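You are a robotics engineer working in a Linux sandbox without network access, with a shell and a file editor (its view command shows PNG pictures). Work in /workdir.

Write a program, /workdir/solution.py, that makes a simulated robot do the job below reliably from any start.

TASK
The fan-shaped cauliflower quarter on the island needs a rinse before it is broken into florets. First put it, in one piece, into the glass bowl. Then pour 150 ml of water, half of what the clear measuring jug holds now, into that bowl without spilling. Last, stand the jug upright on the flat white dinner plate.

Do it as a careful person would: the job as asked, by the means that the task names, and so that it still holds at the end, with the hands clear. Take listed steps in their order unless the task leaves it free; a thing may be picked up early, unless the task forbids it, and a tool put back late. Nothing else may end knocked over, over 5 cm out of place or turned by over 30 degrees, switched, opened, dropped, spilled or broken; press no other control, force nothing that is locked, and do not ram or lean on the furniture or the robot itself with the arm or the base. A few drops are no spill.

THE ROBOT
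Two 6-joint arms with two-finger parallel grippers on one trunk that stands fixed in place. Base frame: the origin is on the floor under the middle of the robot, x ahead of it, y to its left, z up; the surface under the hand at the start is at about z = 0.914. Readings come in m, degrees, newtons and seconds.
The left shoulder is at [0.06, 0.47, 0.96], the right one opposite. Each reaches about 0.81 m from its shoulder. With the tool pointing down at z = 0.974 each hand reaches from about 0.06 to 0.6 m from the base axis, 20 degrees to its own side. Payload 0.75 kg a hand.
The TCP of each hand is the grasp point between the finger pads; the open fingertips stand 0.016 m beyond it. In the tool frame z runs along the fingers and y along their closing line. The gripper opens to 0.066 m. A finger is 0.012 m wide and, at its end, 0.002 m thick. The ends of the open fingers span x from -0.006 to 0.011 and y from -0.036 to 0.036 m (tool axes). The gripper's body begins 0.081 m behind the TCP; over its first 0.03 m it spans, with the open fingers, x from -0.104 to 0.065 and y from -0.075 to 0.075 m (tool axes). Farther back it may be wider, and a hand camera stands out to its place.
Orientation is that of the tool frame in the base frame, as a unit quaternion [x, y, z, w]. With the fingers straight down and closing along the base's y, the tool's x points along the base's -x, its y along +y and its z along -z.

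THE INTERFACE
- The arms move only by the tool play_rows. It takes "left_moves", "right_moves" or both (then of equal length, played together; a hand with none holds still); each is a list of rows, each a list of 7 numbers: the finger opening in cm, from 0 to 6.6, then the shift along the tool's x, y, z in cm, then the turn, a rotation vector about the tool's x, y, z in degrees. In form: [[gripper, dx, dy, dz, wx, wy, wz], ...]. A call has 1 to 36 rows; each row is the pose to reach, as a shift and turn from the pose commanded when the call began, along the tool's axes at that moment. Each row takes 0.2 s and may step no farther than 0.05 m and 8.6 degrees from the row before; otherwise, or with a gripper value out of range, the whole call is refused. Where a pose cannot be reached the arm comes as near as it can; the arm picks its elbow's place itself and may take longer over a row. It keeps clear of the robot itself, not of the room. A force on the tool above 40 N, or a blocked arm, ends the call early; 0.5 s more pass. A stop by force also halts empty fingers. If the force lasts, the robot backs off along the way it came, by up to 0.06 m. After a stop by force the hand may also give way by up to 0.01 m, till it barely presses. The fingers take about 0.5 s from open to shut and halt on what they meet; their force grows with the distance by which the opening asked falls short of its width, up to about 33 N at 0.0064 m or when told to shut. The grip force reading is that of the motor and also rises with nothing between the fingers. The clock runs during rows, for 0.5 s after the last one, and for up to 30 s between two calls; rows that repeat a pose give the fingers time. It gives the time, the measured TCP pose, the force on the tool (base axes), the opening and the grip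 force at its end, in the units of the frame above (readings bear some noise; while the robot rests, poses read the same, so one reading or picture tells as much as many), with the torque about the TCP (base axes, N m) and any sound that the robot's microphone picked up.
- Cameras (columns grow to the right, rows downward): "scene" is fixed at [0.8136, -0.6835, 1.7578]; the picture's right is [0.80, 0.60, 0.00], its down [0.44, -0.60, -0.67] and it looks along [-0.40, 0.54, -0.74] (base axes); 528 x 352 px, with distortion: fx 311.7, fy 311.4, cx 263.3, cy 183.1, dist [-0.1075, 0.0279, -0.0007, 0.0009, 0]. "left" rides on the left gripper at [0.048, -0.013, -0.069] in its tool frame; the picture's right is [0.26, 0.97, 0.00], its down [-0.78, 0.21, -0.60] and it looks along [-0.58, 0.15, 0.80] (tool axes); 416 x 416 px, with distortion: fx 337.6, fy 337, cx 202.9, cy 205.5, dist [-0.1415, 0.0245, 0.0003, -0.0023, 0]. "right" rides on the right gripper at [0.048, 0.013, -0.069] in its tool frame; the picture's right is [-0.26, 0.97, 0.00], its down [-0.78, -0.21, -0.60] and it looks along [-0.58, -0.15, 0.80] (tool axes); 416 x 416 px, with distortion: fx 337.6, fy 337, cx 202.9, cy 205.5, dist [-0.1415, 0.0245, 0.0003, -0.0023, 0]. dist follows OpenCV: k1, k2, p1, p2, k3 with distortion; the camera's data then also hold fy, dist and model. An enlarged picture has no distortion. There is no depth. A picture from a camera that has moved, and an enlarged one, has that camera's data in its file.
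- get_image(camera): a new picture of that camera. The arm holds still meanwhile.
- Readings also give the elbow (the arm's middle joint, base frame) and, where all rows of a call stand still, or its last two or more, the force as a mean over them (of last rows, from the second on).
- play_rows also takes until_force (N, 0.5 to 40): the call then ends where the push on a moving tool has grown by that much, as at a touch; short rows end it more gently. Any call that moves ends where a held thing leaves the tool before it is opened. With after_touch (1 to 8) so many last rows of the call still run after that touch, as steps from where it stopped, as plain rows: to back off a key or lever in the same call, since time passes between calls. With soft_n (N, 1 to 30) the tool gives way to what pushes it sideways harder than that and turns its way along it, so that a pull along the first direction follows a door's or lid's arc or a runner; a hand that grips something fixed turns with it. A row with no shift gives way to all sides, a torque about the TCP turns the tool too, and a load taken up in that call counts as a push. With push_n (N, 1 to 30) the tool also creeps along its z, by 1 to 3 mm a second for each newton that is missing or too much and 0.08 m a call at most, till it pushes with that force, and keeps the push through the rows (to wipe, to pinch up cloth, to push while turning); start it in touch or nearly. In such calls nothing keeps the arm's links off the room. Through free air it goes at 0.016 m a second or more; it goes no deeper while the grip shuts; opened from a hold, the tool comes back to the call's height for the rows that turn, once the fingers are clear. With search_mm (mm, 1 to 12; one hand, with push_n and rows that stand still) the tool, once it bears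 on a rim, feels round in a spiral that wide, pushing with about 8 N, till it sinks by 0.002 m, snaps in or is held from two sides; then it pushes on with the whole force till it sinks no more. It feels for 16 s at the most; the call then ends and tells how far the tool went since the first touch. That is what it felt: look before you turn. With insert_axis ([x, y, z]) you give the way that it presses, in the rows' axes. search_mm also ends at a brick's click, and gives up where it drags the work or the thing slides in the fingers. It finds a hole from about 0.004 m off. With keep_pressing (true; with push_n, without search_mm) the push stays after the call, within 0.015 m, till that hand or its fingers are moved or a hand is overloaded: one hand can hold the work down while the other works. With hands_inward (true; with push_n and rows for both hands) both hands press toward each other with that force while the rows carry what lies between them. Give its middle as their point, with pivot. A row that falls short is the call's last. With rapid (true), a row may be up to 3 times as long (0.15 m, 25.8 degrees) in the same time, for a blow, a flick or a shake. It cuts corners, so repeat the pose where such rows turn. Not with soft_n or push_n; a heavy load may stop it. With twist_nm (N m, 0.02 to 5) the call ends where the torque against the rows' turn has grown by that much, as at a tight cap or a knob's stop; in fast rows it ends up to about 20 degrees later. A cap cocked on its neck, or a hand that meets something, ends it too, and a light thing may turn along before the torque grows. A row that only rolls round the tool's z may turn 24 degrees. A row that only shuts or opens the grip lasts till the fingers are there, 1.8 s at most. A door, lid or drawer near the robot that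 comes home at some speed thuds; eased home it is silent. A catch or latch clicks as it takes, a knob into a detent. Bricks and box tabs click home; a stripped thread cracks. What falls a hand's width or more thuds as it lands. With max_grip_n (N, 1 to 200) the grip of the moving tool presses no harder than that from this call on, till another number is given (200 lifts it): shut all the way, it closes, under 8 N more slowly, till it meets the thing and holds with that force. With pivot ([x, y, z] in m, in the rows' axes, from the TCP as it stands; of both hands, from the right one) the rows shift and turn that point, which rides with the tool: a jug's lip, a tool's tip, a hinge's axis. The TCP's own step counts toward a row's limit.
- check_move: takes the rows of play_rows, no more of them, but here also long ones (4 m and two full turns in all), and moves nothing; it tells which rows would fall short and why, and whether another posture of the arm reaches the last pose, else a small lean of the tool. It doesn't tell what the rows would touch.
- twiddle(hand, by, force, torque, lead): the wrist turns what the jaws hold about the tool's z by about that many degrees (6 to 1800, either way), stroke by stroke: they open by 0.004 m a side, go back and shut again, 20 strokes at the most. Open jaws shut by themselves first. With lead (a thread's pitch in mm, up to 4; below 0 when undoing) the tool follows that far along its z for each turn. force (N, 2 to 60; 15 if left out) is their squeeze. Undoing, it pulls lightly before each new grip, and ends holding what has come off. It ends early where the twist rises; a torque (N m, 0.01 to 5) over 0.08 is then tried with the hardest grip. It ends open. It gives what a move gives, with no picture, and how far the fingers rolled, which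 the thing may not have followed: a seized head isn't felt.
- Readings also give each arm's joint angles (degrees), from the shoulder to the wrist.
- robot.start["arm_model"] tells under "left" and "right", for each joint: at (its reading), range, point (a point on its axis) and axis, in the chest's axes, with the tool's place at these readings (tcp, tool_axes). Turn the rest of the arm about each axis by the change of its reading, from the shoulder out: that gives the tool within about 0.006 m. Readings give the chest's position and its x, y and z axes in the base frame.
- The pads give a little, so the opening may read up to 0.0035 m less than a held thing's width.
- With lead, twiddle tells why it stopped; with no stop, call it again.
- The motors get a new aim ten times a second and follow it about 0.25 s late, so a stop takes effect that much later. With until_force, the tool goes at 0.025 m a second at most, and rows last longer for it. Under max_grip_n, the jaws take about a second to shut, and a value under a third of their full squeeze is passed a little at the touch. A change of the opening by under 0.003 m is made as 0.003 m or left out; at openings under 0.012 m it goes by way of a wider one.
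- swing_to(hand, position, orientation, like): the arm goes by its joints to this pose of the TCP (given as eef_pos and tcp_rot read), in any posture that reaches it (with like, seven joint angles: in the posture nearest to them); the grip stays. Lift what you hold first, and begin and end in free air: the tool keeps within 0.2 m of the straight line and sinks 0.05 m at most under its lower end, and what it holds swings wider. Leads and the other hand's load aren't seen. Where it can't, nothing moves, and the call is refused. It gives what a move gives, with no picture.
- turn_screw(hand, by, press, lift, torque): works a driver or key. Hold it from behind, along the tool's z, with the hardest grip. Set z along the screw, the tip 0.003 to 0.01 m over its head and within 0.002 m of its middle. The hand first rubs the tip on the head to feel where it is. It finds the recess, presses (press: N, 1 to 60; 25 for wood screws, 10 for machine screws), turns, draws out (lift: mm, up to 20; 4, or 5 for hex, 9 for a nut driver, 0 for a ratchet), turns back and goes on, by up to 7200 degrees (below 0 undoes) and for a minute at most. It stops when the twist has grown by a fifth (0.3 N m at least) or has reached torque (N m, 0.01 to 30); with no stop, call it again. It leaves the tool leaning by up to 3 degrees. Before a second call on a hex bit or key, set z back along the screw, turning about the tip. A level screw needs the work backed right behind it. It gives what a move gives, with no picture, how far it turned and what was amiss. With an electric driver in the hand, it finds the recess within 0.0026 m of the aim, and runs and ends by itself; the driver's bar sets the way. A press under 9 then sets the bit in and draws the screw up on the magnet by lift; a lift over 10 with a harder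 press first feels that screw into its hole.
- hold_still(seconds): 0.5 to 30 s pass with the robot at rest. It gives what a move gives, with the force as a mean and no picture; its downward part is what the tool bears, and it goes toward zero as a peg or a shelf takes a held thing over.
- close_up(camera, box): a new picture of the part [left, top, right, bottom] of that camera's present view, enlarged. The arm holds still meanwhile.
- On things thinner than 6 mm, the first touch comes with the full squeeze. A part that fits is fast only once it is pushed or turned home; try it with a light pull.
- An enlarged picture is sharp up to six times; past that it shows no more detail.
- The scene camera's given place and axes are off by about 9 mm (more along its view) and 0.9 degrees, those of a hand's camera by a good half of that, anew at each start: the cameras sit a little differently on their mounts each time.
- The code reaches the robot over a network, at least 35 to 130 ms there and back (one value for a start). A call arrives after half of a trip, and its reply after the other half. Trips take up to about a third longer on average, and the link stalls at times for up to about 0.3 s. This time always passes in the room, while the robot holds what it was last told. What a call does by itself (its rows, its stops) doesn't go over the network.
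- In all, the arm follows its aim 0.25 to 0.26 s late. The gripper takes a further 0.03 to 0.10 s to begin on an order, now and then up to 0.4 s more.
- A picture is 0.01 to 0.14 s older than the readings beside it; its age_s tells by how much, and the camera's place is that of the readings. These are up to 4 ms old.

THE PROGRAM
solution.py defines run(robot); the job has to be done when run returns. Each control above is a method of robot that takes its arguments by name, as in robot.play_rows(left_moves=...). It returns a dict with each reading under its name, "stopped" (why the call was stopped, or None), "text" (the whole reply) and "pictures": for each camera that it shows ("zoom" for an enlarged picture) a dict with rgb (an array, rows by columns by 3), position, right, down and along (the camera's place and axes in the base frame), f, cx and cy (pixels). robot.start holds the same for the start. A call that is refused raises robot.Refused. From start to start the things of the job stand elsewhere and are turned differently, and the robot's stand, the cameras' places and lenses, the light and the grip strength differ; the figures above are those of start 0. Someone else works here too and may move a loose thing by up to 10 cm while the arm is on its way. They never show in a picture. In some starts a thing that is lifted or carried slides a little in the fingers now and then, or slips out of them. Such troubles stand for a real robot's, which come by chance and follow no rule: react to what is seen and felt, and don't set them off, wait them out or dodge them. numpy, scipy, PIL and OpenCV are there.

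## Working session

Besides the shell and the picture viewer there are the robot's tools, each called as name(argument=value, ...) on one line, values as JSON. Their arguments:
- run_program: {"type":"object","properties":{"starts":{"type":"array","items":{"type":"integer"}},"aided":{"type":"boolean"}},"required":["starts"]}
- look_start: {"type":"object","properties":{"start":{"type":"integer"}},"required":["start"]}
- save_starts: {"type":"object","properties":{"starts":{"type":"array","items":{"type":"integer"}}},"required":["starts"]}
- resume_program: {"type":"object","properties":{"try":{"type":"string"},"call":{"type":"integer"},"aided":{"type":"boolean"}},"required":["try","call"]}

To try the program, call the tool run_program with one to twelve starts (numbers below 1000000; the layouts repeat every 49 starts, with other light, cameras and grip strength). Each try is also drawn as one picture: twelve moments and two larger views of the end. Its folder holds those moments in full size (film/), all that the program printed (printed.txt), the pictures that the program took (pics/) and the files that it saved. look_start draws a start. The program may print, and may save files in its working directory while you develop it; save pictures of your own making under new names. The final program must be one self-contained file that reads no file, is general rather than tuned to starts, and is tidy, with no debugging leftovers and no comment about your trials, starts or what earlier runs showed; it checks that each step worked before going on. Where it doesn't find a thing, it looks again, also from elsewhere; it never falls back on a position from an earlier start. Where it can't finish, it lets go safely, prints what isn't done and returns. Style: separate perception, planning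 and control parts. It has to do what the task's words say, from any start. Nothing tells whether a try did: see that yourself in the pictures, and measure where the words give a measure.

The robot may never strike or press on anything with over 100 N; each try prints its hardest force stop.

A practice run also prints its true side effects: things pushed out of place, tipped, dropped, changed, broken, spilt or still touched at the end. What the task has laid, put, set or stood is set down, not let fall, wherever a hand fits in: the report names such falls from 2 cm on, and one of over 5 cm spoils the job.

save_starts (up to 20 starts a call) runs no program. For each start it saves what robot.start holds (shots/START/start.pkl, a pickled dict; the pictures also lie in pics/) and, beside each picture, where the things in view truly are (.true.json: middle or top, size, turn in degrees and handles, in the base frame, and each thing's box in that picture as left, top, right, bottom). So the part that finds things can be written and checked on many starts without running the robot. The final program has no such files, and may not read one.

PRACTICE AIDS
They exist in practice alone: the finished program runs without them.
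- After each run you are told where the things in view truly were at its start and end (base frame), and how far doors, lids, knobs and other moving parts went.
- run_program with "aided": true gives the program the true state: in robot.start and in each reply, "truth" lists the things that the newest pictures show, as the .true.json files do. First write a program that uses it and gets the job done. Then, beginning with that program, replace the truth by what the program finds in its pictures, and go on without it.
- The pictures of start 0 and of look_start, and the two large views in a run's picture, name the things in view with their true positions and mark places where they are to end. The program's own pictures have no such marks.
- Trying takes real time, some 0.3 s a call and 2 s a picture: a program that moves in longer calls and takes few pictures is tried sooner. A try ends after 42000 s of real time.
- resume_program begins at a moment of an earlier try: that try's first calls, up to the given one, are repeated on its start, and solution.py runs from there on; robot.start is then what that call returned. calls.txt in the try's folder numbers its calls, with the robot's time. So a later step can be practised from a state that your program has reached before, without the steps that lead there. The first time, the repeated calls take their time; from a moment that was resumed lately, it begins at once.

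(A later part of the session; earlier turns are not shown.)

```bash
cd /workdir; cat > solution.py <<'E'
import numpy as np, cv2
def proj(p, X):
    d=np.asarray(X)-p['position']; x,y,z=d@p['right'],d@p['down'],d@p['along']
    x/=z;y/=z;k=p['dist'];r2=x*x+y*y;s=1+k[0]*r2+k[1]*r2*r2
    return p['f']*x*s+p['cx'],p['fy']*y*s+p['cy']
def run(robot):
    T = robot.start["truth"]
    names = ["measuring jug", "glass bowl", "cored cauliflower quarter"]
    for t in T:
        if t["name"] in names:
            cx, cy = proj(robot.start['pictures']['scene'],t['centre'])
            h = 44
            r = robot.close_up(camera="scene", box=[int(cx-h), int(cy-h), int(cx+h), int(cy+h)])
            print(r["text"])
            print({k:(v if k!='rgb' else v.shape) for k,v in r["pictures"]["zoom"].items()})
    r = robot.hold_still(seconds=1)
    r.pop('truth',None)
    print(r)
E
```

```text
(no output)
```

run_program(starts=[11,5], aided=true)

```text
start 11: the program ran to its end; ended at 2 s after 4 calls; force stops 0; side effects: none; picture: runs/005_start11/film.png
truly, at the start (base frame, m): cored cauliflower quarter middle [0.506, 0.231, 0.976], turned -90.0 degrees; glass bowl middle [0.459, 0.065, 0.961], turned -90.0 degrees; measuring jug middle [0.355, -0.164, 0.986], turned 86.0 degrees; dinner plate middle [0.382, -0.465, 0.926], turned -89.0 degrees; cauliflower floret middle [0.48, 0.281, 0.968], turned -90.0 degrees; cauliflower floret middle [0.465, 0.256, 0.947], turned -90.0 degrees; cauliflower floret middle [0.51, 0.266, 0.947], turned -90.0 degrees; cauliflower floret middle [0.469, 0.216, 0.943], turned -90.0 degrees; cauliflower floret middle [0.487, 0.197, 0.954], turned -90.0 degrees; cauliflower floret middle [0.525, 0.229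, 0.942], turned -90.0 degrees; cauliflower floret middle [0.535, 0.213, 0.968], turned -90.0 degrees
truly, at the end (base frame, m): cored cauliflower quarter middle [0.506, 0.231, 0.976], turned -90.0 degrees; glass bowl middle [0.459, 0.065, 0.961], turned -90.0 degrees; measuring jug middle [0.355, -0.164, 0.986], turned 86.0 degrees; dinner plate middle [0.382, -0.465, 0.926], turned -89.0 degrees; cauliflower floret middle [0.48, 0.281, 0.968], turned -90.0 degrees; cauliflower floret middle [0.465, 0.256, 0.947], turned -90.0 degrees; cauliflower floret middle [0.51, 0.266, 0.947], turned -90.0 degrees; cauliflower floret middle [0.469, 0.216, 0.943], turned -90.0 degrees; cauliflower floret middle [0.487, 0.197, 0.954], turned -90.0 degrees; cauliflower floret middle [0.525, 0.229, 0.942], turned -90.0 degrees; cauliflower floret middle [0.535, 0.213, 0.968], turned -90.0 degrees
y([ 0.631 , -0.2035, -0.7486]), 'along': array([-0.7125,  0.2297, -0.663 ]), 'f': 1646.0, 'cx': -298.1, 'cy': 60.3, 'age_s': 0.044, 'rgb': (354, 528, 3)}
3.97 times; it has an f, cx and cy of its own
{'position': array([ 1.1189, -0.3586,  1.7568]), 'right': array([0.3069, 0.9517, 0.    ]), 'down': array([ 0.631 , -0.2035, -0.7486]), 'along': array([-0.7125,  0.2297, -0.663 ]), 'f': 1665.7, 'cx': -39.6, 'cy': 36.4, 'age_s': 0.017, 'rgb': (354, 528, 3)}
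4.00 times; it has an f, cx and cy of its own
{'position': array([ 1.1189, -0.3586,  1.7568]), 'right': array([0.3069, 0.9517, 0.    ]), 'down': array([ 0.631 , -0.2035, -0.7486]), 'along': array([-0.7125,  0.2297, -0.663 ]), 'f': 1677.4, 'cx': 341.7, 'cy': 92.5, 'age_s': 0.033, 'rgb': (354, 528, 3)}
{'stopped': None, 'text': 'time: 2.0\nleft_eef_pos: [0.3005, 0.4704, 1.1582]\nleft_tcp_rot: [0.0, 1.0, -0.001, -0.003]\nleft_contact_force: [-1.4, -1.4, -1.6]\nleft_mean force: [-1.02, -1.4, -2.25]\nleft_wrist_torque: [0.08, -0.35, 0.08]\nleft_gripper_width: 0.066\nleft_grip_force: 0.0\nleft_joint angles: [-0.2, -19.2, 0.0, 90.8, 0.1, 108.9, -0.2]\nleft_elbow: [0.017, 0.4699, 1.2631]\nright_eef_pos: [0.3007, -0.4702, 1.1585]\nright_tcp_rot: [0.002, 1.0, 0.001, -0.004]\nright_contact_force: [-1.3, -1.1, -1.5]\nright_mean force: [-0.94, -1.31, -2.11]\nright_wrist_torque: [0.11, -0.3, 0.06]\nright_gripper_width: 0.066\nright_grip_force: 0.1\nright_joint angles: [-0.1, -19.2, 0.0, 90.7, 0.1, 108.9, 0.1]\nright_elbow: [0.017, -0.4699, 1.263]\nchest position: [-0.0001, -0.0002, 0.96]\nchest axes: [[1.0, 0.0, 0.0], [0.0, 1.0, 0.0], [0.0, 0.0, 1.0]]', 'time': 2.0, 'left_eef_pos': [0.3005, 0.4704, 1.1582], 'left_tcp_rot': [0.0, 1.0, -0.001, -0.003], 'left_contact_force': [-1.4, -1.4, -1.6], 'left_mean force': [-1.02, -1.4, -2.25], 'left_wrist_torque': [0.08, -0.35, 0.08], 'left_gripper_width': 0.066, 'left_grip_force': 0.0, 'left_joint angles': [-0.2, -19.2, 0.0, 90.8, 0.1, 108.9, -0.2], 'left_elbow': [0.017, 0.4699, 1.2631], 'right_eef_pos': [0.3007, -0.4702, 1.1585], 'right_tcp_rot': [0.002, 1.0, 0.001, -0.004], 'right_contact_force': [-1.3, -1.1, -1.5], 'right_mean force': [-0.94, -1.31, -2.11], 'right_wrist_torque': [0.11, -0.3, 0.06], 'right_gripper_width': 0.066, 'right_grip_force':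 0.1, 'right_joint angles': [-0.1, -19.2, 0.0, 90.7, 0.1, 108.9, 0.1], 'right_elbow': [0.017, -0.4699, 1.263], 'chest position': [-0.0001, -0.0002, 0.96], 'chest axes': [[1.0, 0.0, 0.0], [0.0, 1.0, 0.0], [0.0, 0.0, 1.0]], 'pictures': {}}

start 5: the program ran to its end; ended at 2 s after 4 calls; force stops 0; side effects: none; picture: runs/005_start5/film.png
truly, at the start (base frame, m): cored cauliflower quarter middle [0.456, 0.281, 0.976], turned -90.0 degrees; glass bowl middle [0.434, 0.086, 0.961], turned 96.0 degrees; measuring jug middle [0.356, -0.109, 0.986], turned 2.0 degrees; dinner plate middle [0.36, -0.37, 0.926], turned -90.0 degrees; cauliflower floret middle [0.43, 0.331, 0.968], turned -90.0 degrees; cauliflower floret middle [0.415, 0.306, 0.947], turned -90.0 degrees; cauliflower floret middle [0.46, 0.316, 0.947], turned -90.0 degrees; cauliflower floret middle [0.419, 0.266, 0.943], turned -90.0 degrees; cauliflower floret middle [0.437, 0.247, 0.954], turned -90.0 degrees; cauliflower floret middle [0.475, 0.279, 0.942], turned -90.0 degrees; cauliflower floret middle [0.485, 0.263, 0.968], turned -90.0 degrees
truly, at the end (base frame, m): cored cauliflower quarter middle [0.456, 0.281, 0.976], turned -90.0 degrees; glass bowl middle [0.434, 0.086, 0.961], turned 96.0 degrees; measuring jug middle [0.356, -0.109, 0.986], turned 2.0 degrees; dinner plate middle [0.36, -0.37, 0.926], turned -90.0 degrees; cauliflower floret middle [0.43, 0.331, 0.968], turned -90.0 degrees; cauliflower floret middle [0.415, 0.306, 0.947], turned -90.0 degrees; cauliflower floret middle [0.46, 0.316, 0.947], turned -90.0 degrees; cauliflower floret middle [0.419, 0.266, 0.943], turned -90.0 degrees; cauliflower floret middle [0.437, 0.247, 0.954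], turned -90.0 degrees; cauliflower floret middle [0.475, 0.279, 0.942], turned -90.0 degrees; cauliflower floret middle [0.485, 0.263, 0.968], turned -90.0 degrees
array([ 0.7644,  0.0623, -0.6417]), 'along': array([-0.6396, -0.0522, -0.767 ]), 'f': 1564.2, 'cx': -150.9, 'cy': -136.6, 'age_s': 0.032, 'rgb': (354, 528, 3)}
3.96 times; it has an f, cx and cy of its own
{'position': array([0.9729, 0.0527, 1.887 ]), 'right': array([-0.0813,  0.9967,  0.    ]), 'down': array([ 0.7644,  0.0623, -0.6417]), 'along': array([-0.6396, -0.0522, -0.767 ]), 'f': 1590.7, 'cx': 149.0, 'cy': -102.6, 'age_s': 0.042, 'rgb': (354, 528, 3)}
3.98 times; it has an f, cx and cy of its own
{'position': array([0.9729, 0.0527, 1.887 ]), 'right': array([-0.0813,  0.9967,  0.    ]), 'down': array([ 0.7644,  0.0623, -0.6417]), 'along': array([-0.6396, -0.0522, -0.767 ]), 'f': 1600.3, 'cx': 429.9, 'cy': 36.4, 'age_s': 0.038, 'rgb': (354, 528, 3)}
{'stopped': None, 'text': 'time: 1.9\nleft_eef_pos: [0.3004, 0.4693, 1.1582]\nleft_tcp_rot: [0.0, 1.0, 0.0, -0.003]\nleft_contact_force: [0.1, 1.1, -1.3]\nleft_mean force: [-0.51, 0.54, -1.2]\nleft_wrist_torque: [-0.02, -0.28, -0.01]\nleft_gripper_width: 0.066\nleft_grip_force: 0.1\nleft_joint angles: [0.1, -19.3, 0.0, 90.8, 0.0, 108.9, 0.0]\nleft_elbow: [0.017, 0.4699, 1.2629]\nright_eef_pos: [0.3002, -0.4701, 1.1586]\nright_tcp_rot: [0.001, 1.0, -0.001, -0.003]\nright_contact_force: [0.0, 0.5, -2.3]\nright_mean force: [-0.5, 0.27, -1.66]\nright_wrist_torque: [-0.06, -0.28, -0.02]\nright_gripper_width: 0.066\nright_grip_force: 0.0\nright_joint angles: [0.1, -19.3, 0.0, 90.7, -0.1, 108.9, 0.1]\nright_elbow: [0.0171, -0.4701, 1.2631]\nchest position: [0.0001, 0.0001, 0.9601]\nchest axes: [[1.0, 0.0, 0.0], [0.0, 1.0, 0.0], [0.0, 0.0, 1.0]]', 'time': 1.9, 'left_eef_pos':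 [0.3004, 0.4693, 1.1582], 'left_tcp_rot': [0.0, 1.0, 0.0, -0.003], 'left_contact_force': [0.1, 1.1, -1.3], 'left_mean force': [-0.51, 0.54, -1.2], 'left_wrist_torque': [-0.02, -0.28, -0.01], 'left_gripper_width': 0.066, 'left_grip_force': 0.1, 'left_joint angles': [0.1, -19.3, 0.0, 90.8, 0.0, 108.9, 0.0], 'left_elbow': [0.017, 0.4699, 1.2629], 'right_eef_pos': [0.3002, -0.4701, 1.1586], 'right_tcp_rot': [0.001, 1.0, -0.001, -0.003], 'right_contact_force': [0.0, 0.5, -2.3], 'right_mean force': [-0.5, 0.27, -1.66], 'right_wrist_torque': [-0.06, -0.28, -0.02], 'right_gripper_width': 0.066, 'right_grip_force': 0.0, 'right_joint angles': [0.1, -19.3, 0.0, 90.7, -0.1, 108.9, 0.1], 'right_elbow': [0.0171, -0.4701, 1.2631], 'chest position': [0.0001, 0.0001, 0.9601], 'chest axes': [[1.0, 0.0, 0.0], [0.0, 1.0, 0.0], [0.0, 0.0, 1.0]], 'pictures': {}}
```

```bash
cd /workdir; ls -R runs/005_start11; cat runs/005_start11/calls.txt; head -c 600 runs/005_start11/printed.txt; cat > dev/tile.py <<'E'
import sys, cv2, numpy as np
out=sys.argv[1]; cols=int(sys.argv[2]); fs=sys.argv[3:]
ims=[cv2.imread(f) for f in fs]
H=max(i.shape[0] for i in ims); W=max(i.shape[1] for i in ims)
t=[]
for f,i in zip(fs,ims):
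    c=np.zeros((H,W,3),np.uint8); c[:i.shape[0],:i.shape[1]]=i
    cv2.putText(c,f.split('/')[-1][:-4],(3,14),0,0.45,(0,255,0),1)
    t.append(c)
while len(t)%cols: t.append(np.zeros((H,W,3),np.uint8))
cv2.imwrite(out,np.vstack([np.hstack(t[i:i+cols]) for i in range(0,len(t),cols)]))
E
python3 dev/tile.py view/a.png 3 runs/005_start*/pics/*zoom*.png
```

```text
runs/005_start11:
calls.txt
film
film.png
pics
printed.txt
solution.py

runs/005_start11/film:
00_0s.png
01_0s.png
02_0s.png
03_0s.png
04_0s.png
05_0s.png
06_2s.png
07_2s.png
08_2s.png
09_2s.png
10_2s.png
11_2s.png

runs/005_start11/pics:
000_left.json
000_left.png
000_right.json
000_right.png
000_scene.json
000_scene.png
001_zoom.json
001_zoom.png
002_zoom.json
002_zoom.png
003_zoom.json
003_zoom.png
1 0.1 s close_up
2 0.2 s close_up
3 0.4 s close_up
4 2.0 s hold_still
3.93 times; it has an f, cx and cy of its own
{'position': array([ 1.1189, -0.3586,  1.7568]), 'right': array([0.3069, 0.9517, 0.    ]), 'down': array([ 0.631 , -0.2035, -0.7486]), 'along': array([-0.7125,  0.2297, -0.663 ]), 'f': 1646.0, 'cx': -298.1, 'cy': 60.3, 'age_s': 0.044, 'rgb': (354, 528, 3)}
3.97 times; it has an f, cx and cy of its own
{'position': array([ 1.1189, -0.3586,  1.7568]), 'right': array([0.3069, 0.9517, 0.    ]), 'down': array([ 0.631 , -0.2035, -0.7486]), 'along': array([-0.7125,  0.2297, -0.663 ]), 'f': 1665.7, 'cx': -39.6, 'cy': 36.4, 'age_s': 0.017, 'rgb': (354, 528,
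```

View /workdir/view/a.png

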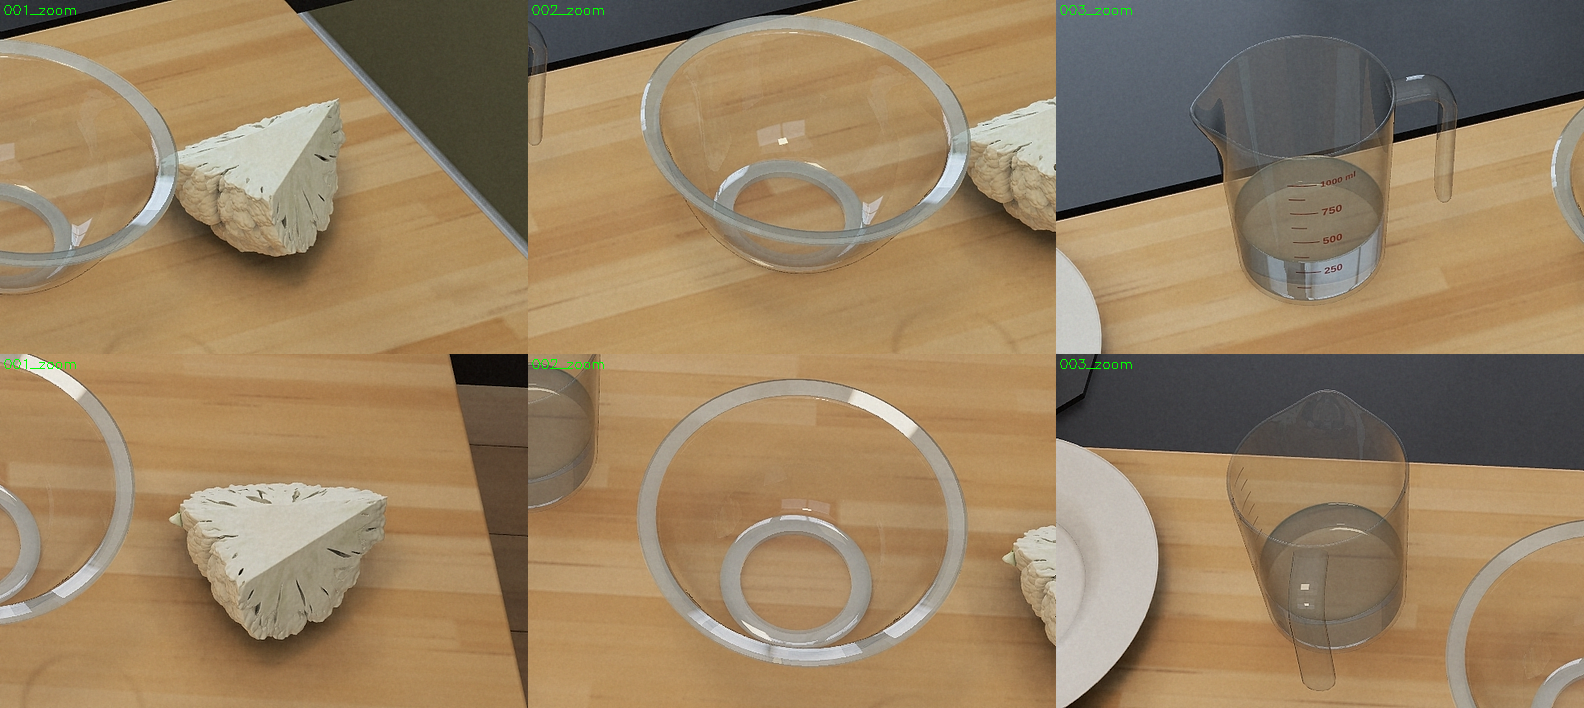

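```bash
cd /workdir; cat > dev/base.py <<'E'
import numpy as np, cv2, json, pickle
from scipy.spatial.transform import Rotation as Rot
TABLE=0.914
def unit(v): v=np.asarray(v,float); return v/np.linalg.norm(v)
def rot(axis,deg): return Rot.from_rotvec(unit(axis)*np.radians(deg)).as_matrix()
def pose(R,p):
    T=np.eye(4); T[:3,:3]=R; T[:3,3]=p; return T
def frame(z,y,p):
    z=unit(z); y=unit(np.asarray(y,float)-z*np.dot(y,z)); return pose(np.column_stack([np.cross(y,z),y,z]),p)
def shift(T,d):
    T=T.copy(); T[:3,3]+=d; return T
def along(T,d):
    T=T.copy(); T[:3,3]+=T[:3,:3]@np.asarray(d,float); return T
def about(T,axis,deg,c):
    R=rot(axis,deg); c=np.asarray(c,float); return pose(R@T[:3,:3],c+R@(T[:3,3]-c))
def hdir(deg): return np.array([np.cos(np.radians(deg)),np.sin(np.radians(deg)),0])
Z=np.array([0,0,1.])
SH={'left':np.array([.06,.47,.96]),'right':np.array([.06,-.47,.96])}
LIM=np.array([[-175,175],[-104,70],[2,178],[-175,175],[-105,126],[-175,175.]])
def ik(side,T):
    z=T[:3,2]; w=T[:3,3]-0.2*z-SH[side]
    L1=np.hypot(.3,.06); L2=.3; off=np.degrees(np.arctan2(.06,.3))
    r=np.hypot(w[0],w[1]); d=np.hypot(r,w[2])
    if d>L1+L2-1e-4: return []
    q0=np.degrees(np.arctan2(w[1],w[0]))
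    a=np.degrees(np.arctan2(r,w[2])); b=np.degrees(np.arccos((L1*L1+d*d-L2*L2)/(2*L1*d))); e=np.degrees(np.arccos((d*d-L1*L1-L2*L2)/(2*L1*L2)))
    q1=a-b-off; q3=e+off
    M=(rot(Z,q0)@rot([0,1,0],q1+q3)).T@T[:3,:3]
    out=[]
    for s in (1,-1):
        q5=s*np.degrees(np.arccos(np.clip(M[2,2],-1,1)))
        q4=np.degrees(np.arctan2(s*M[1,2],s*M[0,2])); q6=np.degrees(np.arctan2(s*M[2,1],-s*M[2,0]))
        q=np.array([q0,q1,q3,q4,q5,q6])
        if np.all(q>LIM[:,0]) and np.all(q<LIM[:,1]):
            if side=='left': q=q*[-1,1,1,-1,1,-1]
            out.append(q)
    return out
def proj(p,X):
    d=np.asarray(X,float)-p['position']; z=d@np.asarray(p['along']); x=d@np.asarray(p['right'])/z; y=d@np.asarray(p['down'])/z
    k=p.get('dist')
    if k is not None:
        r2=x*x+y*y; s=1+k[0]*r2+k[1]*r2*r2
        x,y=x*s+2*k[2]*x*y+k[3]*(r2+2*x*x), y*s+k[2]*(r2+2*y*y)+2*k[3]*x*y
    return np.stack([p['f']*x+p['cx'],p.get('fy',p['f'])*y+p['cy']],-1)
class Bot:
    def __init__(s,robot):
        s.r=robot; s.last=robot.start; s.grip={'left':6.6,'right':6.6}; s.truth=robot.start.get('truth'); s.scene=robot.start['pictures']['scene']; s.n=0
    def take(s,r):
        s.n+=1
        if 'left_eef_pos' in r: s.last=r
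        if r.get('truth'): s.truth=r['truth']
        return r
    def T(s,h): return pose(Rot.from_quat(s.last[h+'_tcp_rot']).as_matrix(),s.last[h+'_eef_pos'])
    def thing(s,n):
        for t in s.truth:
            if n in t['name']: return t
    def path(s,h,Ts,grip=None,step=.03,turn=6,hold=0,**kw):
        if grip is not None: s.grip[h]=grip
        A=s.T(h); P=[]
        for B in Ts:
            rv=Rot.from_matrix(A[:3,:3].T@B[:3,:3]).as_rotvec()
            n=max(1,int(np.ceil(max(np.linalg.norm(B[:3,3]-A[:3,3])/step,np.degrees(np.linalg.norm(rv))/turn))))
            for i in range(1,n+1): P.append(pose(A[:3,:3]@Rot.from_rotvec(rv*i/n).as_matrix(),A[:3,3]+(B[:3,3]-A[:3,3])*i/n))
            A=B
        P+=[P[-1]]*hold
        A=s.T(h)
        for i in range(0,len(P),36):
            rows=[]
            for B in P[i:i+36]:
                D=np.linalg.inv(A)@B
                rows.append([float(s.grip[h])]+(D[:3,3]*100).tolist()+np.degrees(Rot.from_matrix(D[:3,:3]).as_rotvec()).tolist())
            r=s.take(s.r.play_rows(**{h+'_moves':rows},**kw)); A=B
            if r['stopped']: print('STOP',r['stopped']); break
        return r
    def go(s,h,T,**kw): return s.path(h,[T],**kw)
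    def fingers(s,h,g,n=4,**kw):
        s.grip[h]=g; return s.take(s.r.play_rows(**{h+'_moves':[[g,0,0,0,0,0,0]]*n},**kw))
    def swing(s,h,T,q=None):
        if q is None: q=ik(h,T)[0]
        return s.take(s.r.swing_to(hand=h,position=T[:3,3].tolist(),orientation=Rot.from_matrix(T[:3,:3]).as_quat().tolist(),like=[float(v) for v in np.insert(q,2,0)]))
    def err(s,h,T):
        M=s.T(h); return np.round((M[:3,3]-T[:3,3])*1000,1), np.round(np.degrees(Rot.from_matrix(M[:3,:3]@T[:3,:3].T).as_rotvec()),1)
    def zoom(s,X,half=44):
        u,v=proj(s.scene,X); H,W=s.scene['rgb'].shape[:2]; hw=half*1.5
        u=np.clip(u,hw,W-hw); v=np.clip(v,half,H-half)
        return s.take(s.r.close_up(camera='scene',box=[int(u-hw),int(v-half),int(u+hw),int(v+half)]))['pictures']['zoom']
    def pic(s,c): return s.take(s.r.get_image(camera=c))['pictures'][c]
    def say(s,h,tag=''):
        r=s.last; print(s.n,tag,'t',r['time'],'p',r[h+'_eef_pos'],'F',r[h+'_contact_force'],'M',r[h+'_wrist_torque'],'w',r[h+'_gripper_width'],'g',r[h+'_grip_force'],'q',r[h+'_joint angles'])
E
cat > dev/mk.sh <<'E'
#!/bin/bash
cat /workdir/dev/base.py "$1" > /workdir/solution.py
E
chmod +x dev/mk.sh
cat > dev/e1.py <<'E'
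def run(robot):
    b=Bot(robot); h='left'
    print(ik(h,b.T(h)), ik('right',b.T('right')))
    c=np.array(b.thing('quarter')['centre'])+[-.008,.01,-.02]
    camp=np.array([0.048,-0.013,-0.069]); cama=unit([-0.58,0.15,0.80])
    first=True
    for yaw,pitch in [(0,0),(0,-30),(-60,-10),(-110,0),(60,-10),(110,0),(-35,40),(35,40)]:
        R=rot(Z,yaw)@rot([0,1,0],180+pitch)
        d=unit([-0.48,0.12,0.87])
        T=pose(R,c-R@(camp+0.27*d))
        if not ik(h,T): print('no ik',yaw,pitch); continue
        r=b.go(h,T,step=.045,turn=8)
        if first: print(list(r['pictures']), r['text']); first=False
        print(yaw,pitch,b.err(h,T),ik(h,b.T(h))[0].round(1)); b.say(h)
        if h not in r['pictures']: b.pic(h)
    b.zoom(b.T(h)[:3,3]+[0,0,.05])
E
dev/mk.sh dev/e1.py
```

```text
(no output)
```

run_program(starts=[5], aided=true)

```text
start 5: the program ran to its end; ended at 13 s after 11 calls; force stops 0; side effects: none; picture: runs/006_start5/film.png
truly, at the start (base frame, m): cored cauliflower quarter middle [0.456, 0.281, 0.976], turned -90.0 degrees; glass bowl middle [0.434, 0.086, 0.961], turned 96.0 degrees; measuring jug middle [0.356, -0.109, 0.986], turned 2.0 degrees; dinner plate middle [0.36, -0.37, 0.926], turned -90.0 degrees; cauliflower floret middle [0.43, 0.331, 0.968], turned -90.0 degrees; cauliflower floret middle [0.415, 0.306, 0.947], turned -90.0 degrees; cauliflower floret middle [0.46, 0.316, 0.947], turned -90.0 degrees; cauliflower floret middle [0.419, 0.266, 0.943], turned -90.0 degrees; cauliflower floret middle [0.437, 0.247, 0.954], turned -90.0 degrees; cauliflower floret middle [0.475, 0.279, 0.942], turned -90.0 degrees; cauliflower floret middle [0.485, 0.263, 0.968], turned -90.0 degrees
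truly, at the end (base frame, m): cored cauliflower quarter middle [0.456, 0.281, 0.976], turned -90.0 degrees; glass bowl middle [0.434, 0.086, 0.961], turned 96.0 degrees; measuring jug middle [0.356, -0.109, 0.986], turned 2.0 degrees; dinner plate middle [0.36, -0.37, 0.926], turned -90.0 degrees; cauliflower floret middle [0.437, 0.247, 0.954], turned -90.0 degrees; cauliflower leaf middle [0.419, 0.235, 0.943], turned -90.0 degrees; cauliflower floret middle [0.485, 0.263, 0.968], turned -90.0 degrees; cauliflower floret middle [0.419, 0.266, 0.943], turned -90.0 degrees; cauliflower floret middle [0.415, 0.306, 0.947], turned -90.0 degrees; cauliflower floret middle [0.475, 0.279, 0.942], turned -90.0 degrees; cauliflower floret middle [0.43, 0.331, 0.968], turned -90.0 degrees; cauliflower floret middle [0.46, 0.316, 0.947], turned -90.0 degrees
[array([ 1.66005527e-01, -1.93647475e+01,  9.08482114e+01,  1.05253384e-03,
        1.08860308e+02,  1.66342783e-01])] [array([ 7.11021281e-02, -1.94368219e+01,  9.08486150e+01, -1.20518847e-01,
        1.08817607e+02,  1.47047859e-01])]
[] time: 1.6
left_eef_pos: [0.3638, 0.2754, 1.1185]
left_tcp_rot: [0.001, 1.0, 0.004, -0.004]
left_contact_force: [-10.3, 7.2, -7.0]
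left_wrist_torque: [0.16, 0.38, -0.05]
left_gripper_width: 0.066
left_grip_force: 0.1
left_joint angles: [32.7, 1.8, 0.0, 76.6, -0.1, 102.2, 32.6]
left_elbow: [0.1181, 0.433, 1.2579]
right_eef_pos: [0.3002, -0.4701, 1.1586]
right_tcp_rot: [0.001, 1.0, -0.001, -0.003]
right_contact_force: [-0.5, -0.3, -1.5]
right_wrist_torque: [-0.06, -0.29, -0.02]
right_gripper_width: 0.066
right_grip_force: 0.0
right_joint angles: [0.1, -19.3, 0.0, 90.7, -0.1, 108.9, 0.1]
right_elbow: [0.0171, -0.4701, 1.2631]
left joints allow a turn about the tool's z of: [200.0, -140.0]
chest position: [0.0001, 0.0001, 0.9601]
chest axes: [[1.0, 0.0, 0.0], [0.0, 1.0, 0.0], [0.0, 0.0, 1.0]]
0 0 (array([-2.7,  3.8, -3.2]), array([ 0.5,  0.5, -0.1])) [ 3.270e+01  1.800e+00  7.660e+01 -1.000e-01  1.023e+02  3.260e+01]
1  t 1.6 p [0.3638, 0.2754, 1.1185] F [-10.3, 7.2, -7.0] M [0.16, 0.38, -0.05] w 0.066 g 0.1 q [32.7, 1.8, 0.0, 76.6, -0.1, 102.2, 32.6]
0 -30 (array([ 5.8, -4.8, -1.3]), array([0.7, 0.5, 0.5])) [ 55.5 -20.4 116.2 -26.3  69.2  62.1]
3  t 3.1 p [0.3004, 0.2668, 1.0575] F [7.0, -10.2, 5.8] M [0.23, 0.22, 0.16] w 0.066 g 0.0 q [55.5, -20.2, 0.0, 116.2, -26.4, 69.3, 62.1]
-60 -10 (array([-6.6,  1.3,  2.9]), array([-0.9, -1.2, -0.1])) [ 11.7 -11.8  94.5   8.1  89.3 -48. ]
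5  t 5.4 p [0.3701, 0.377, 1.1079] F [-11.9, 1.8, -9.3] M [0.06, -0.35, 0.08] w 0.066 g 0.0 q [11.7, -11.7, 0.0, 94.4, 8.1, 89.3, -48.1]
-110 0 (array([ 4.3, -0.1, -0.5]), array([-0.5,  0.2,  0.2])) [ 13.2  12.8  61.3   0.5 106.  -96.5]
7  t 7.6 p [0.462, 0.3741, 1.1212] F [-16.9, 5.6, -11.8] M [-0.21, -0.33, 0.01] w 0.066 g 0.0 q [13.2, 12.9, 0.0, 61.2, 0.4, 106.0, -96.6]
60 -10 (array([-1.9,  0.5, -1.5]), array([ 0.6, -0.2, -0.8])) [ 43.6  22.   51.7 -10.9 108.6  99.6]
9  t 12.8 p [0.4084, 0.1874, 1.1035] F [-15.5, 15.6, -13.0] M [-0.34, -0.23, -0.12] w 0.066 g 0.1 q [43.6, 22.2, 0.0, 51.5, -10.9, 108.6, 99.5]
no ik 110 0
no ik -35 40
no ik 35 40
```

```bash
cd /workdir; python3 dev/tile.py view/a.png 3 runs/006_start5/pics/0{0[1-9],1}*.png; ls runs/006_start5/pics/
```

```text
000_left.json
000_left.png
000_right.json
000_right.png
000_scene.json
000_scene.png
002_left.json
002_left.png
004_left.json
004_left.png
007_left.json
007_left.png
009_left.json
009_left.png
012_left.json
012_left.png
013_zoom.json
013_zoom.png
```

View /workdir/view/a.png

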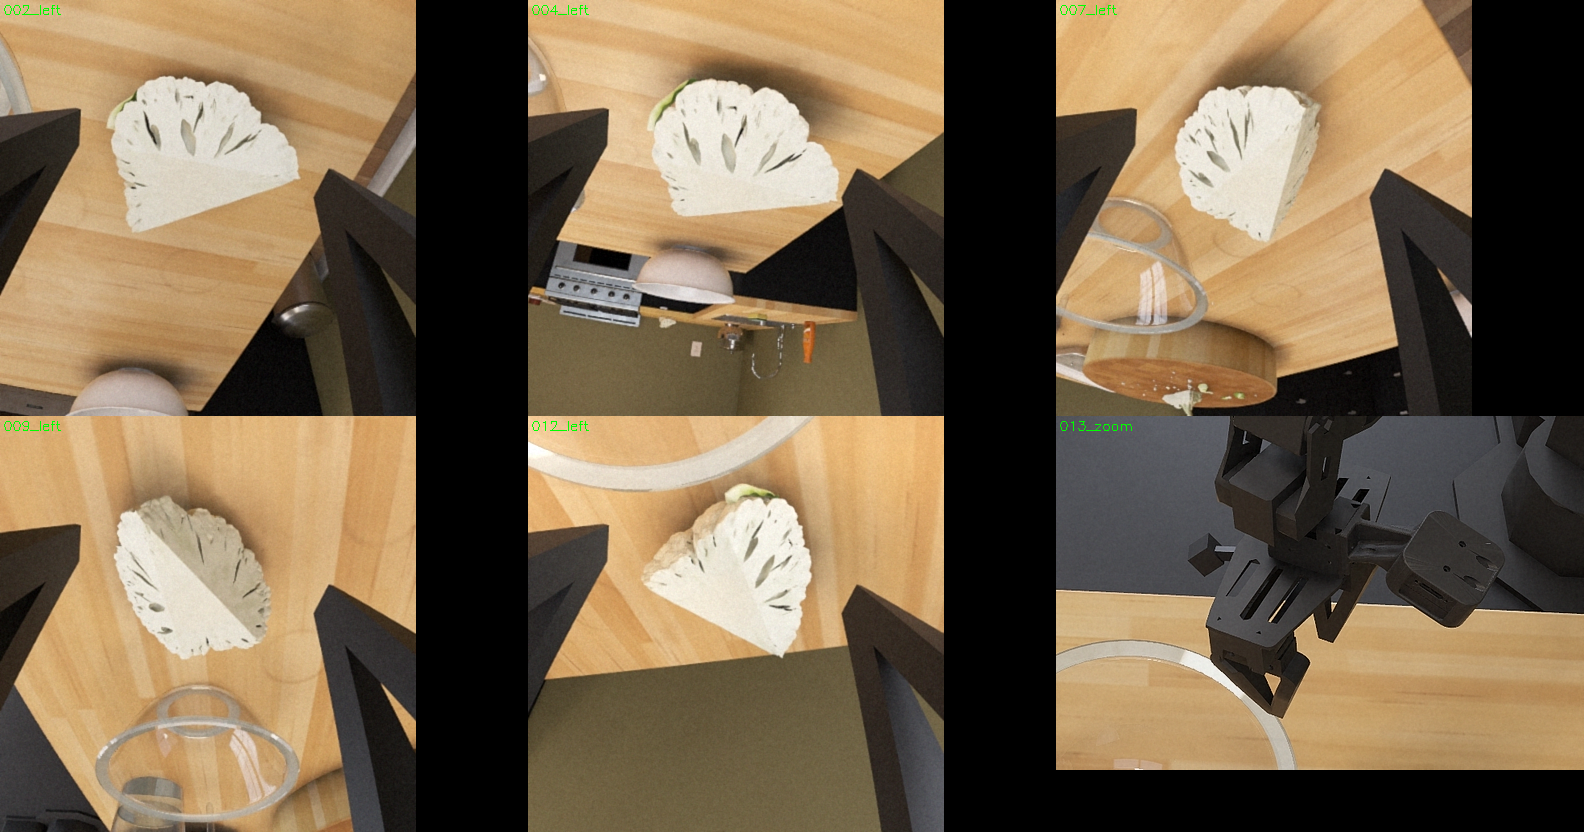

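```bash
cd /workdir; cat >> dev/base.py <<'E'
def zoom_m(b,X,size):
    d=(np.asarray(X)-b.scene['position'])@b.scene['along']
    return b.zoom(X,max(30,size/2*b.scene['f']/d))
E
cat > dev/e2.py <<'E'
def run(robot):
    b=Bot(robot)
    json.dump(b.truth,open('truth.json','w'))
    T={n:np.array(b.thing(n)['centre']) for n in ['quarter','bowl','jug','plate'] if b.thing(n)}
    zoom_m(b,T['quarter']+[-.008,.01,-.02],0.18)
    zoom_m(b,T['bowl'],0.26)
    zoom_m(b,T['jug'],0.26)
    zoom_m(b,T['plate'],0.3)
E
dev/mk.sh dev/e2.py
```

```text
(no output)
```

run_program(starts=[0,4,6,8,16,21,24,28,29,48], aided=true)

```text
start 0: the program ran to its end; ended at 1 s after 4 calls; force stops 0; side effects: none; picture: runs/007_start0/film.png
truly, at the start (base frame, m): cored cauliflower quarter middle [0.556, 0.331, 0.976], turned -90.0 degrees; glass bowl middle [0.486, 0.135, 0.961], turned -9.0 degrees; measuring jug middle [0.386, -0.06, 0.986], turned 2.0 degrees; dinner plate middle [0.429, -0.378, 0.926], turned 178.0 degrees; cauliflower floret middle [0.53, 0.381, 0.968], turned -90.0 degrees; cauliflower floret middle [0.515, 0.356, 0.947], turned -90.0 degrees; cauliflower floret middle [0.519, 0.316, 0.943], turned -90.0 degrees; cauliflower floret middle [0.537, 0.297, 0.954], turned -90.0 degrees; cauliflower floret middle [0.575, 0.329, 0.942], turned -90.0 degrees; cauliflower floret middle [0.585, 0.313, 0.968], turned -90.0 degrees
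truly, at the end (base frame, m): cored cauliflower quarter middle [0.556, 0.331, 0.976], turned -90.0 degrees; glass bowl middle [0.486, 0.135, 0.961], turned -9.0 degrees; measuring jug middle [0.386, -0.06, 0.986], turned 2.0 degrees; dinner plate middle [0.429, -0.378, 0.926], turned 178.0 degrees; cauliflower floret middle [0.53, 0.381, 0.968], turned -90.0 degrees; cauliflower floret middle [0.515, 0.356, 0.947], turned -90.0 degrees; cauliflower floret middle [0.519, 0.316, 0.943], turned -90.0 degrees; cauliflower floret middle [0.537, 0.297, 0.954], turned -90.0 degrees; cauliflower floret middle [0.575, 0.329, 0.942], turned -90.0 degrees; cauliflower floret middle [0.585, 0.313, 0.968], turned -90.0 degrees; cauliflower crumb middle [0.615, -0.34, 0.916], turned -90.0 degrees

start 4: the program ran to its end; ended at 1 s after 4 calls; force stops 0; side effects: none; picture: runs/007_start4/film.png
truly, at the start (base frame, m): cored cauliflower quarter middle [0.456, 0.281, 0.976], turned -90.0 degrees; glass bowl middle [0.369, 0.095, 0.961], turned 97.0 degrees; measuring jug middle [0.356, -0.133, 0.986], turned -92.0 degrees; dinner plate middle [0.36, -0.37, 0.926], turned -90.0 degrees; cauliflower floret middle [0.43, 0.331, 0.968], turned -90.0 degrees; cauliflower floret middle [0.415, 0.306, 0.947], turned -90.0 degrees; cauliflower floret middle [0.419, 0.266, 0.943], turned -90.0 degrees; cauliflower floret middle [0.437, 0.247, 0.954], turned -90.0 degrees; cauliflower floret middle [0.485, 0.263, 0.968], turned -90.0 degrees
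truly, at the end (base frame, m): cored cauliflower quarter middle [0.456, 0.281, 0.976], turned -90.0 degrees; glass bowl middle [0.369, 0.095, 0.961], turned 97.0 degrees; measuring jug middle [0.356, -0.133, 0.986], turned -92.0 degrees; dinner plate middle [0.36, -0.37, 0.926], turned -90.0 degrees; cauliflower floret middle [0.43, 0.331, 0.968], turned -90.0 degrees; cauliflower floret middle [0.415, 0.306, 0.947], turned -90.0 degrees; cauliflower floret middle [0.419, 0.266, 0.943], turned -90.0 degrees; cauliflower floret middle [0.437, 0.247, 0.954], turned -90.0 degrees; cauliflower floret middle [0.485, 0.263, 0.968], turned -90.0 degrees

start 6: the program ran to its end; ended at 0 s after 4 calls; force stops 0; side effects: none; picture: runs/007_start6/film.png
truly, at the start (base frame, m): cored cauliflower quarter middle [0.556, 0.331, 0.976], turned -90.0 degrees; glass bowl middle [0.509, 0.165, 0.961], turned -90.0 degrees; measuring jug middle [0.508, -0.071, 0.986], turned -170.0 degrees; dinner plate middle [0.46, -0.32, 0.926], turned -90.0 degrees; cauliflower floret middle [0.53, 0.381, 0.968], turned -90.0 degrees; cauliflower floret middle [0.515, 0.356, 0.947], turned -90.0 degrees; cauliflower floret middle [0.519, 0.316, 0.943], turned -90.0 degrees; cauliflower floret middle [0.56, 0.366, 0.947], turned -90.0 degrees; cauliflower floret middle [0.537, 0.297, 0.954], turned -90.0 degrees; cauliflower floret middle [0.575, 0.329, 0.942], turned -90.0 degrees; cauliflower floret middle [0.585, 0.313, 0.968], turned -90.0 degrees
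truly, at the end (base frame, m): cored cauliflower quarter middle [0.556, 0.331, 0.976], turned -90.0 degrees; glass bowl middle [0.509, 0.165, 0.961], turned -90.0 degrees; measuring jug middle [0.508, -0.071, 0.986], turned -170.0 degrees; dinner plate middle [0.46, -0.32, 0.926], turned -90.0 degrees; cauliflower floret middle [0.53, 0.381, 0.968], turned -90.0 degrees; cauliflower floret middle [0.515, 0.356, 0.947], turned -90.0 degrees; cauliflower floret middle [0.519, 0.316, 0.943], turned -90.0 degrees; cauliflower floret middle [0.56, 0.366, 0.947], turned -90.0 degrees; cauliflower floret middle [0.537, 0.297, 0.954], turned -90.0 degrees; cauliflower floret middle [0.575, 0.329, 0.942], turned -90.0 degrees; cauliflower floret middle [0.585, 0.313, 0.968], turned -90.0 degrees

start 8: the program ran to its end; ended at 0 s after 4 calls; force stops 0; side effects: none; picture: runs/007_start8/film.png
truly, at the start (base frame, m): cored cauliflower quarter middle [0.606, 0.331, 0.976], turned -90.0 degrees; glass bowl middle [0.559, 0.165, 0.961], turned -90.0 degrees; measuring jug middle [0.501, -0.061, 0.986], turned 98.0 degrees; dinner plate middle [0.51, -0.32, 0.926], turned -90.0 degrees; cauliflower floret middle [0.58, 0.381, 0.968], turned -90.0 degrees; cauliflower floret middle [0.565, 0.356, 0.947], turned -90.0 degrees; cauliflower floret middle [0.569, 0.316, 0.943], turned -90.0 degrees; cauliflower floret middle [0.61, 0.366, 0.947], turned -90.0 degrees; cauliflower floret middle [0.587, 0.297, 0.954], turned -90.0 degrees; cauliflower floret middle [0.625, 0.329, 0.942], turned -90.0 degrees; cauliflower floret middle [0.635, 0.313, 0.968], turned -90.0 degrees
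truly, at the end (base frame, m): cored cauliflower quarter middle [0.606, 0.331, 0.976], turned -90.0 degrees; glass bowl middle [0.559, 0.165, 0.961], turned -90.0 degrees; measuring jug middle [0.501, -0.061, 0.986], turned 98.0 degrees; dinner plate middle [0.51, -0.32, 0.926], turned -90.0 degrees; cauliflower floret middle [0.58, 0.381, 0.968], turned -90.0 degrees; cauliflower floret middle [0.565, 0.356, 0.947], turned -90.0 degrees; cauliflower floret middle [0.569, 0.316, 0.943], turned -90.0 degrees; cauliflower floret middle [0.61, 0.366, 0.947], turned -90.0 degrees; cauliflower floret middle [0.587, 0.297, 0.954], turned -90.0 degrees; cauliflower floret middle [0.625, 0.329, 0.942], turned -90.0 degrees; cauliflower floret middle [0.635, 0.313, 0.968], turned -90.0 degrees

start 16: the program ran to its end; ended at 0 s after 4 calls; force stops 0; side effects: none; picture: runs/007_start16/film.png
truly, at the start (base frame, m): cored cauliflower quarter middle [0.506, 0.331, 0.976], turned -90.0 degrees; glass bowl middle [0.358, 0.152, 0.961], turned 90.0 degrees; measuring jug middle [0.479, -0.081, 0.986], turned 8.0 degrees; dinner plate middle [0.41, -0.32, 0.926], turned -90.0 degrees; cauliflower floret middle [0.48, 0.381, 0.968], turned -90.0 degrees; cauliflower floret middle [0.465, 0.356, 0.947], turned -90.0 degrees; cauliflower floret middle [0.51, 0.366, 0.947], turned -90.0 degrees; cauliflower floret middle [0.469, 0.316, 0.943], turned -90.0 degrees; cauliflower floret middle [0.487, 0.297, 0.954], turned -90.0 degrees; cauliflower floret middle [0.525, 0.329, 0.942], turned -90.0 degrees; cauliflower floret middle [0.535, 0.313, 0.968], turned -90.0 degrees
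truly, at the end (base frame, m): cored cauliflower quarter middle [0.506, 0.331, 0.976], turned -90.0 degrees; glass bowl middle [0.358, 0.152, 0.961], turned 90.0 degrees; measuring jug middle [0.479, -0.081, 0.986], turned 8.0 degrees; dinner plate middle [0.41, -0.32, 0.926], turned -90.0 degrees; cauliflower floret middle [0.48, 0.381, 0.968], turned -90.0 degrees; cauliflower floret middle [0.465, 0.356, 0.947], turned -90.0 degrees; cauliflower floret middle [0.51, 0.366, 0.947], turned -90.0 degrees; cauliflower floret middle [0.469, 0.316, 0.943], turned -90.0 degrees; cauliflower floret middle [0.487, 0.297, 0.954], turned -90.0 degrees; cauliflower floret middle [0.525, 0.329, 0.942], turned -90.0 degrees; cauliflower floret middle [0.535, 0.313, 0.968], turned -90.0 degrees; cauliflower crumb middle [0.565, -0.34, 0.916], turned -90.0 degrees

start 21: the program ran to its end; ended at 0 s after 4 calls; force stops 0; side effects: none; picture: runs/007_start21/film.png
truly, at the start (base frame, m): cored cauliflower quarter middle [0.556, 0.381, 0.976], turned -90.0 degrees; glass bowl middle [0.512, 0.191, 0.961], turned 1.0 degrees; measuring jug middle [0.458, -0.024, 0.986], turned -27.0 degrees; dinner plate middle [0.46, -0.27, 0.926], turned -90.0 degrees; cauliflower leaf middle [0.519, 0.335, 0.943], turned -90.0 degrees; cauliflower floret middle [0.537, 0.347, 0.954], turned -90.0 degrees; cauliflower floret middle [0.519, 0.366, 0.943], turned -90.0 degrees; cauliflower floret middle [0.515, 0.406, 0.947], turned -90.0 degrees; cauliflower floret middle [0.585, 0.363, 0.968], turned -90.0 degrees; cauliflower floret middle [0.53, 0.431, 0.968], turned -90.0 degrees
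truly, at the end (base frame, m): cored cauliflower quarter middle [0.556, 0.381, 0.976], turned -90.0 degrees; glass bowl middle [0.512, 0.191, 0.961], turned 1.0 degrees; measuring jug middle [0.458, -0.024, 0.986], turned -27.0 degrees; dinner plate middle [0.46, -0.27, 0.926], turned -90.0 degrees; cauliflower leaf middle [0.519, 0.335, 0.943], turned -90.0 degrees; cauliflower floret middle [0.537, 0.347, 0.954], turned -90.0 degrees; cauliflower floret middle [0.519, 0.366, 0.943], turned -90.0 degrees; cauliflower floret middle [0.515, 0.406, 0.947], turned -90.0 degrees; cauliflower floret middle [0.585, 0.363, 0.968], turned -90.0 degrees; cauliflower floret middle [0.53, 0.431, 0.968], turned -90.0 degrees; cauliflower crumb middle [0.615, -0.29, 0.916], turned -90.0 degrees

start 24: the program ran to its end; ended at 0 s after 4 calls; force stops 0; side effects: none; picture: runs/007_start24/film.png
truly, at the start (base frame, m): cored cauliflower quarter middle [0.606, 0.431, 0.976], turned -90.0 degrees; glass bowl middle [0.645, 0.253, 0.961], turned -178.0 degrees; measuring jug middle [0.54, 0.022, 0.986], turned -151.0 degrees; dinner plate middle [0.51, -0.22, 0.926], turned -90.0 degrees
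truly, at the end (base frame, m): cored cauliflower quarter middle [0.606, 0.431, 0.976], turned -90.0 degrees; glass bowl middle [0.645, 0.253, 0.961], turned -178.0 degrees; measuring jug middle [0.54, 0.022, 0.986], turned -151.0 degrees; dinner plate middle [0.51, -0.22, 0.926], turned -90.0 degrees

start 28: the program ran to its end; ended at 0 s after 4 calls; force stops 0; side effects: none; picture: runs/007_start28/film.png
truly, at the start (base frame, m): cored cauliflower quarter middle [0.556, 0.281, 0.976], turned -90.0 degrees; glass bowl middle [0.478, 0.088, 0.961], turned 78.0 degrees; measuring jug middle [0.39, -0.178, 0.986], turned 122.0 degrees; dinner plate middle [0.431, -0.467, 0.926], turned 176.0 degrees; cauliflower floret middle [0.53, 0.331, 0.968], turned -90.0 degrees; cauliflower floret middle [0.515, 0.306, 0.947], turned -90.0 degrees; cauliflower floret middle [0.519, 0.266, 0.943], turned -90.0 degrees; cauliflower floret middle [0.537, 0.247, 0.954], turned -90.0 degrees; cauliflower floret middle [0.585, 0.263, 0.968], turned -90.0 degrees
truly, at the end (base frame, m): cored cauliflower quarter middle [0.556, 0.281, 0.976], turned -90.0 degrees; glass bowl middle [0.478, 0.088, 0.961], turned 78.0 degrees; measuring jug middle [0.39, -0.178, 0.986], turned 122.0 degrees; dinner plate middle [0.431, -0.467, 0.926], turned 176.0 degrees; cauliflower floret middle [0.53, 0.331, 0.968], turned -90.0 degrees; cauliflower floret middle [0.515, 0.306, 0.947], turned -90.0 degrees; cauliflower floret middle [0.519, 0.266, 0.943], turned -90.0 degrees; cauliflower floret middle [0.537, 0.247, 0.954], turned -90.0 degrees; cauliflower floret middle [0.585, 0.263, 0.968], turned -90.0 degrees

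start 29: the program ran to its end; ended at 0 s after 4 calls; force stops 0; side effects: none; picture: runs/007_start29/film.png
truly, at the start (base frame, m): cored cauliflower quarter middle [0.456, 0.281, 0.976], turned -90.0 degrees; glass bowl middle [0.409, 0.115, 0.961], turned -90.0 degrees; measuring jug middle [0.27, -0.122, 0.986], turned 104.0 degrees; dinner plate middle [0.36, -0.37, 0.926], turned -90.0 degrees; cauliflower floret middle [0.43, 0.331, 0.968], turned -90.0 degrees; cauliflower floret middle [0.415, 0.306, 0.947], turned -90.0 degrees; cauliflower floret middle [0.419, 0.266, 0.943], turned -90.0 degrees; cauliflower floret middle [0.437, 0.247, 0.954], turned -90.0 degrees; cauliflower floret middle [0.485, 0.263, 0.968], turned -90.0 degrees; cauliflower crumb middle [0.654, -0.327, 0.994], turned -90.0 degrees
truly, at the end (base frame, m): cored cauliflower quarter middle [0.456, 0.281, 0.976], turned -90.0 degrees; glass bowl middle [0.409, 0.115, 0.961], turned -90.0 degrees; measuring jug middle [0.27, -0.122, 0.986], turned 104.0 degrees; dinner plate middle [0.36, -0.37, 0.926], turned -90.0 degrees; cauliflower floret middle [0.43, 0.331, 0.968], turned -90.0 degrees; cauliflower floret middle [0.415, 0.306, 0.947], turned -90.0 degrees; cauliflower floret middle [0.419, 0.266, 0.943], turned -90.0 degrees; cauliflower floret middle [0.437, 0.247, 0.954], turned -90.0 degrees; cauliflower floret middle [0.485, 0.263, 0.968], turned -90.0 degrees; cauliflower crumb middle [0.654, -0.327, 0.994], turned -90.0 degrees

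start 48: the program ran to its end; ended at 0 s after 4 calls; force stops 0; side effects: none; picture: runs/007_start48/film.png
truly, at the start (base frame, m): cored cauliflower quarter middle [0.556, 0.381, 0.976], turned -90.0 degrees; glass bowl middle [0.509, 0.215, 0.961], turned -90.0 degrees; measuring jug middle [0.459, 0.03, 0.986], turned 3.0 degrees; dinner plate middle [0.431, -0.342, 0.926], turned 3.0 degrees; cauliflower leaf middle [0.519, 0.335, 0.943], turned -90.0 degrees; cauliflower floret middle [0.537, 0.347, 0.954], turned -90.0 degrees; cauliflower floret middle [0.519, 0.366, 0.943], turned -90.0 degrees; cauliflower floret middle [0.515, 0.406, 0.947], turned -90.0 degrees; cauliflower floret middle [0.53, 0.431, 0.968], turned -90.0 degrees; cauliflower floret middle [0.585, 0.363, 0.968], turned -90.0 degrees; cauliflower floret middle [0.575, 0.379, 0.942], turned -90.0 degrees; cauliflower floret middle [0.56, 0.416, 0.947], turned -90.0 degrees
truly, at the end (base frame, m): cored cauliflower quarter middle [0.556, 0.381, 0.976], turned -90.0 degrees; glass bowl middle [0.509, 0.215, 0.961], turned -90.0 degrees; measuring jug middle [0.459, 0.03, 0.986], turned 3.0 degrees; dinner plate middle [0.431, -0.342, 0.926], turned 3.0 degrees; cauliflower leaf middle [0.519, 0.335, 0.943], turned -90.0 degrees; cauliflower floret middle [0.537, 0.347, 0.954], turned -90.0 degrees; cauliflower floret middle [0.519, 0.366, 0.943], turned -90.0 degrees; cauliflower floret middle [0.515, 0.406, 0.947], turned -90.0 degrees; cauliflower floret middle [0.53, 0.431, 0.968], turned -90.0 degrees; cauliflower floret middle [0.585, 0.363, 0.968], turned -90.0 degrees; cauliflower floret middle [0.575, 0.379, 0.942], turned -90.0 degrees;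 cauliflower floret middle [0.56, 0.416, 0.947], turned -90.0 degrees; cauliflower crumb middle [0.615, -0.29, 0.916], turned -90.0 degrees
```

```bash
cd /workdir; python3 dev/tile.py view/a.png 3 runs/007_start{0,4,6,8,16,21,24,29,48}/pics/001_zoom.png;  python3 dev/tile.py view/b.png 3 runs/007_start{0,4,6,8,16,21,24,29,48}/pics/003_zoom.png
```

```text
(no output)
```

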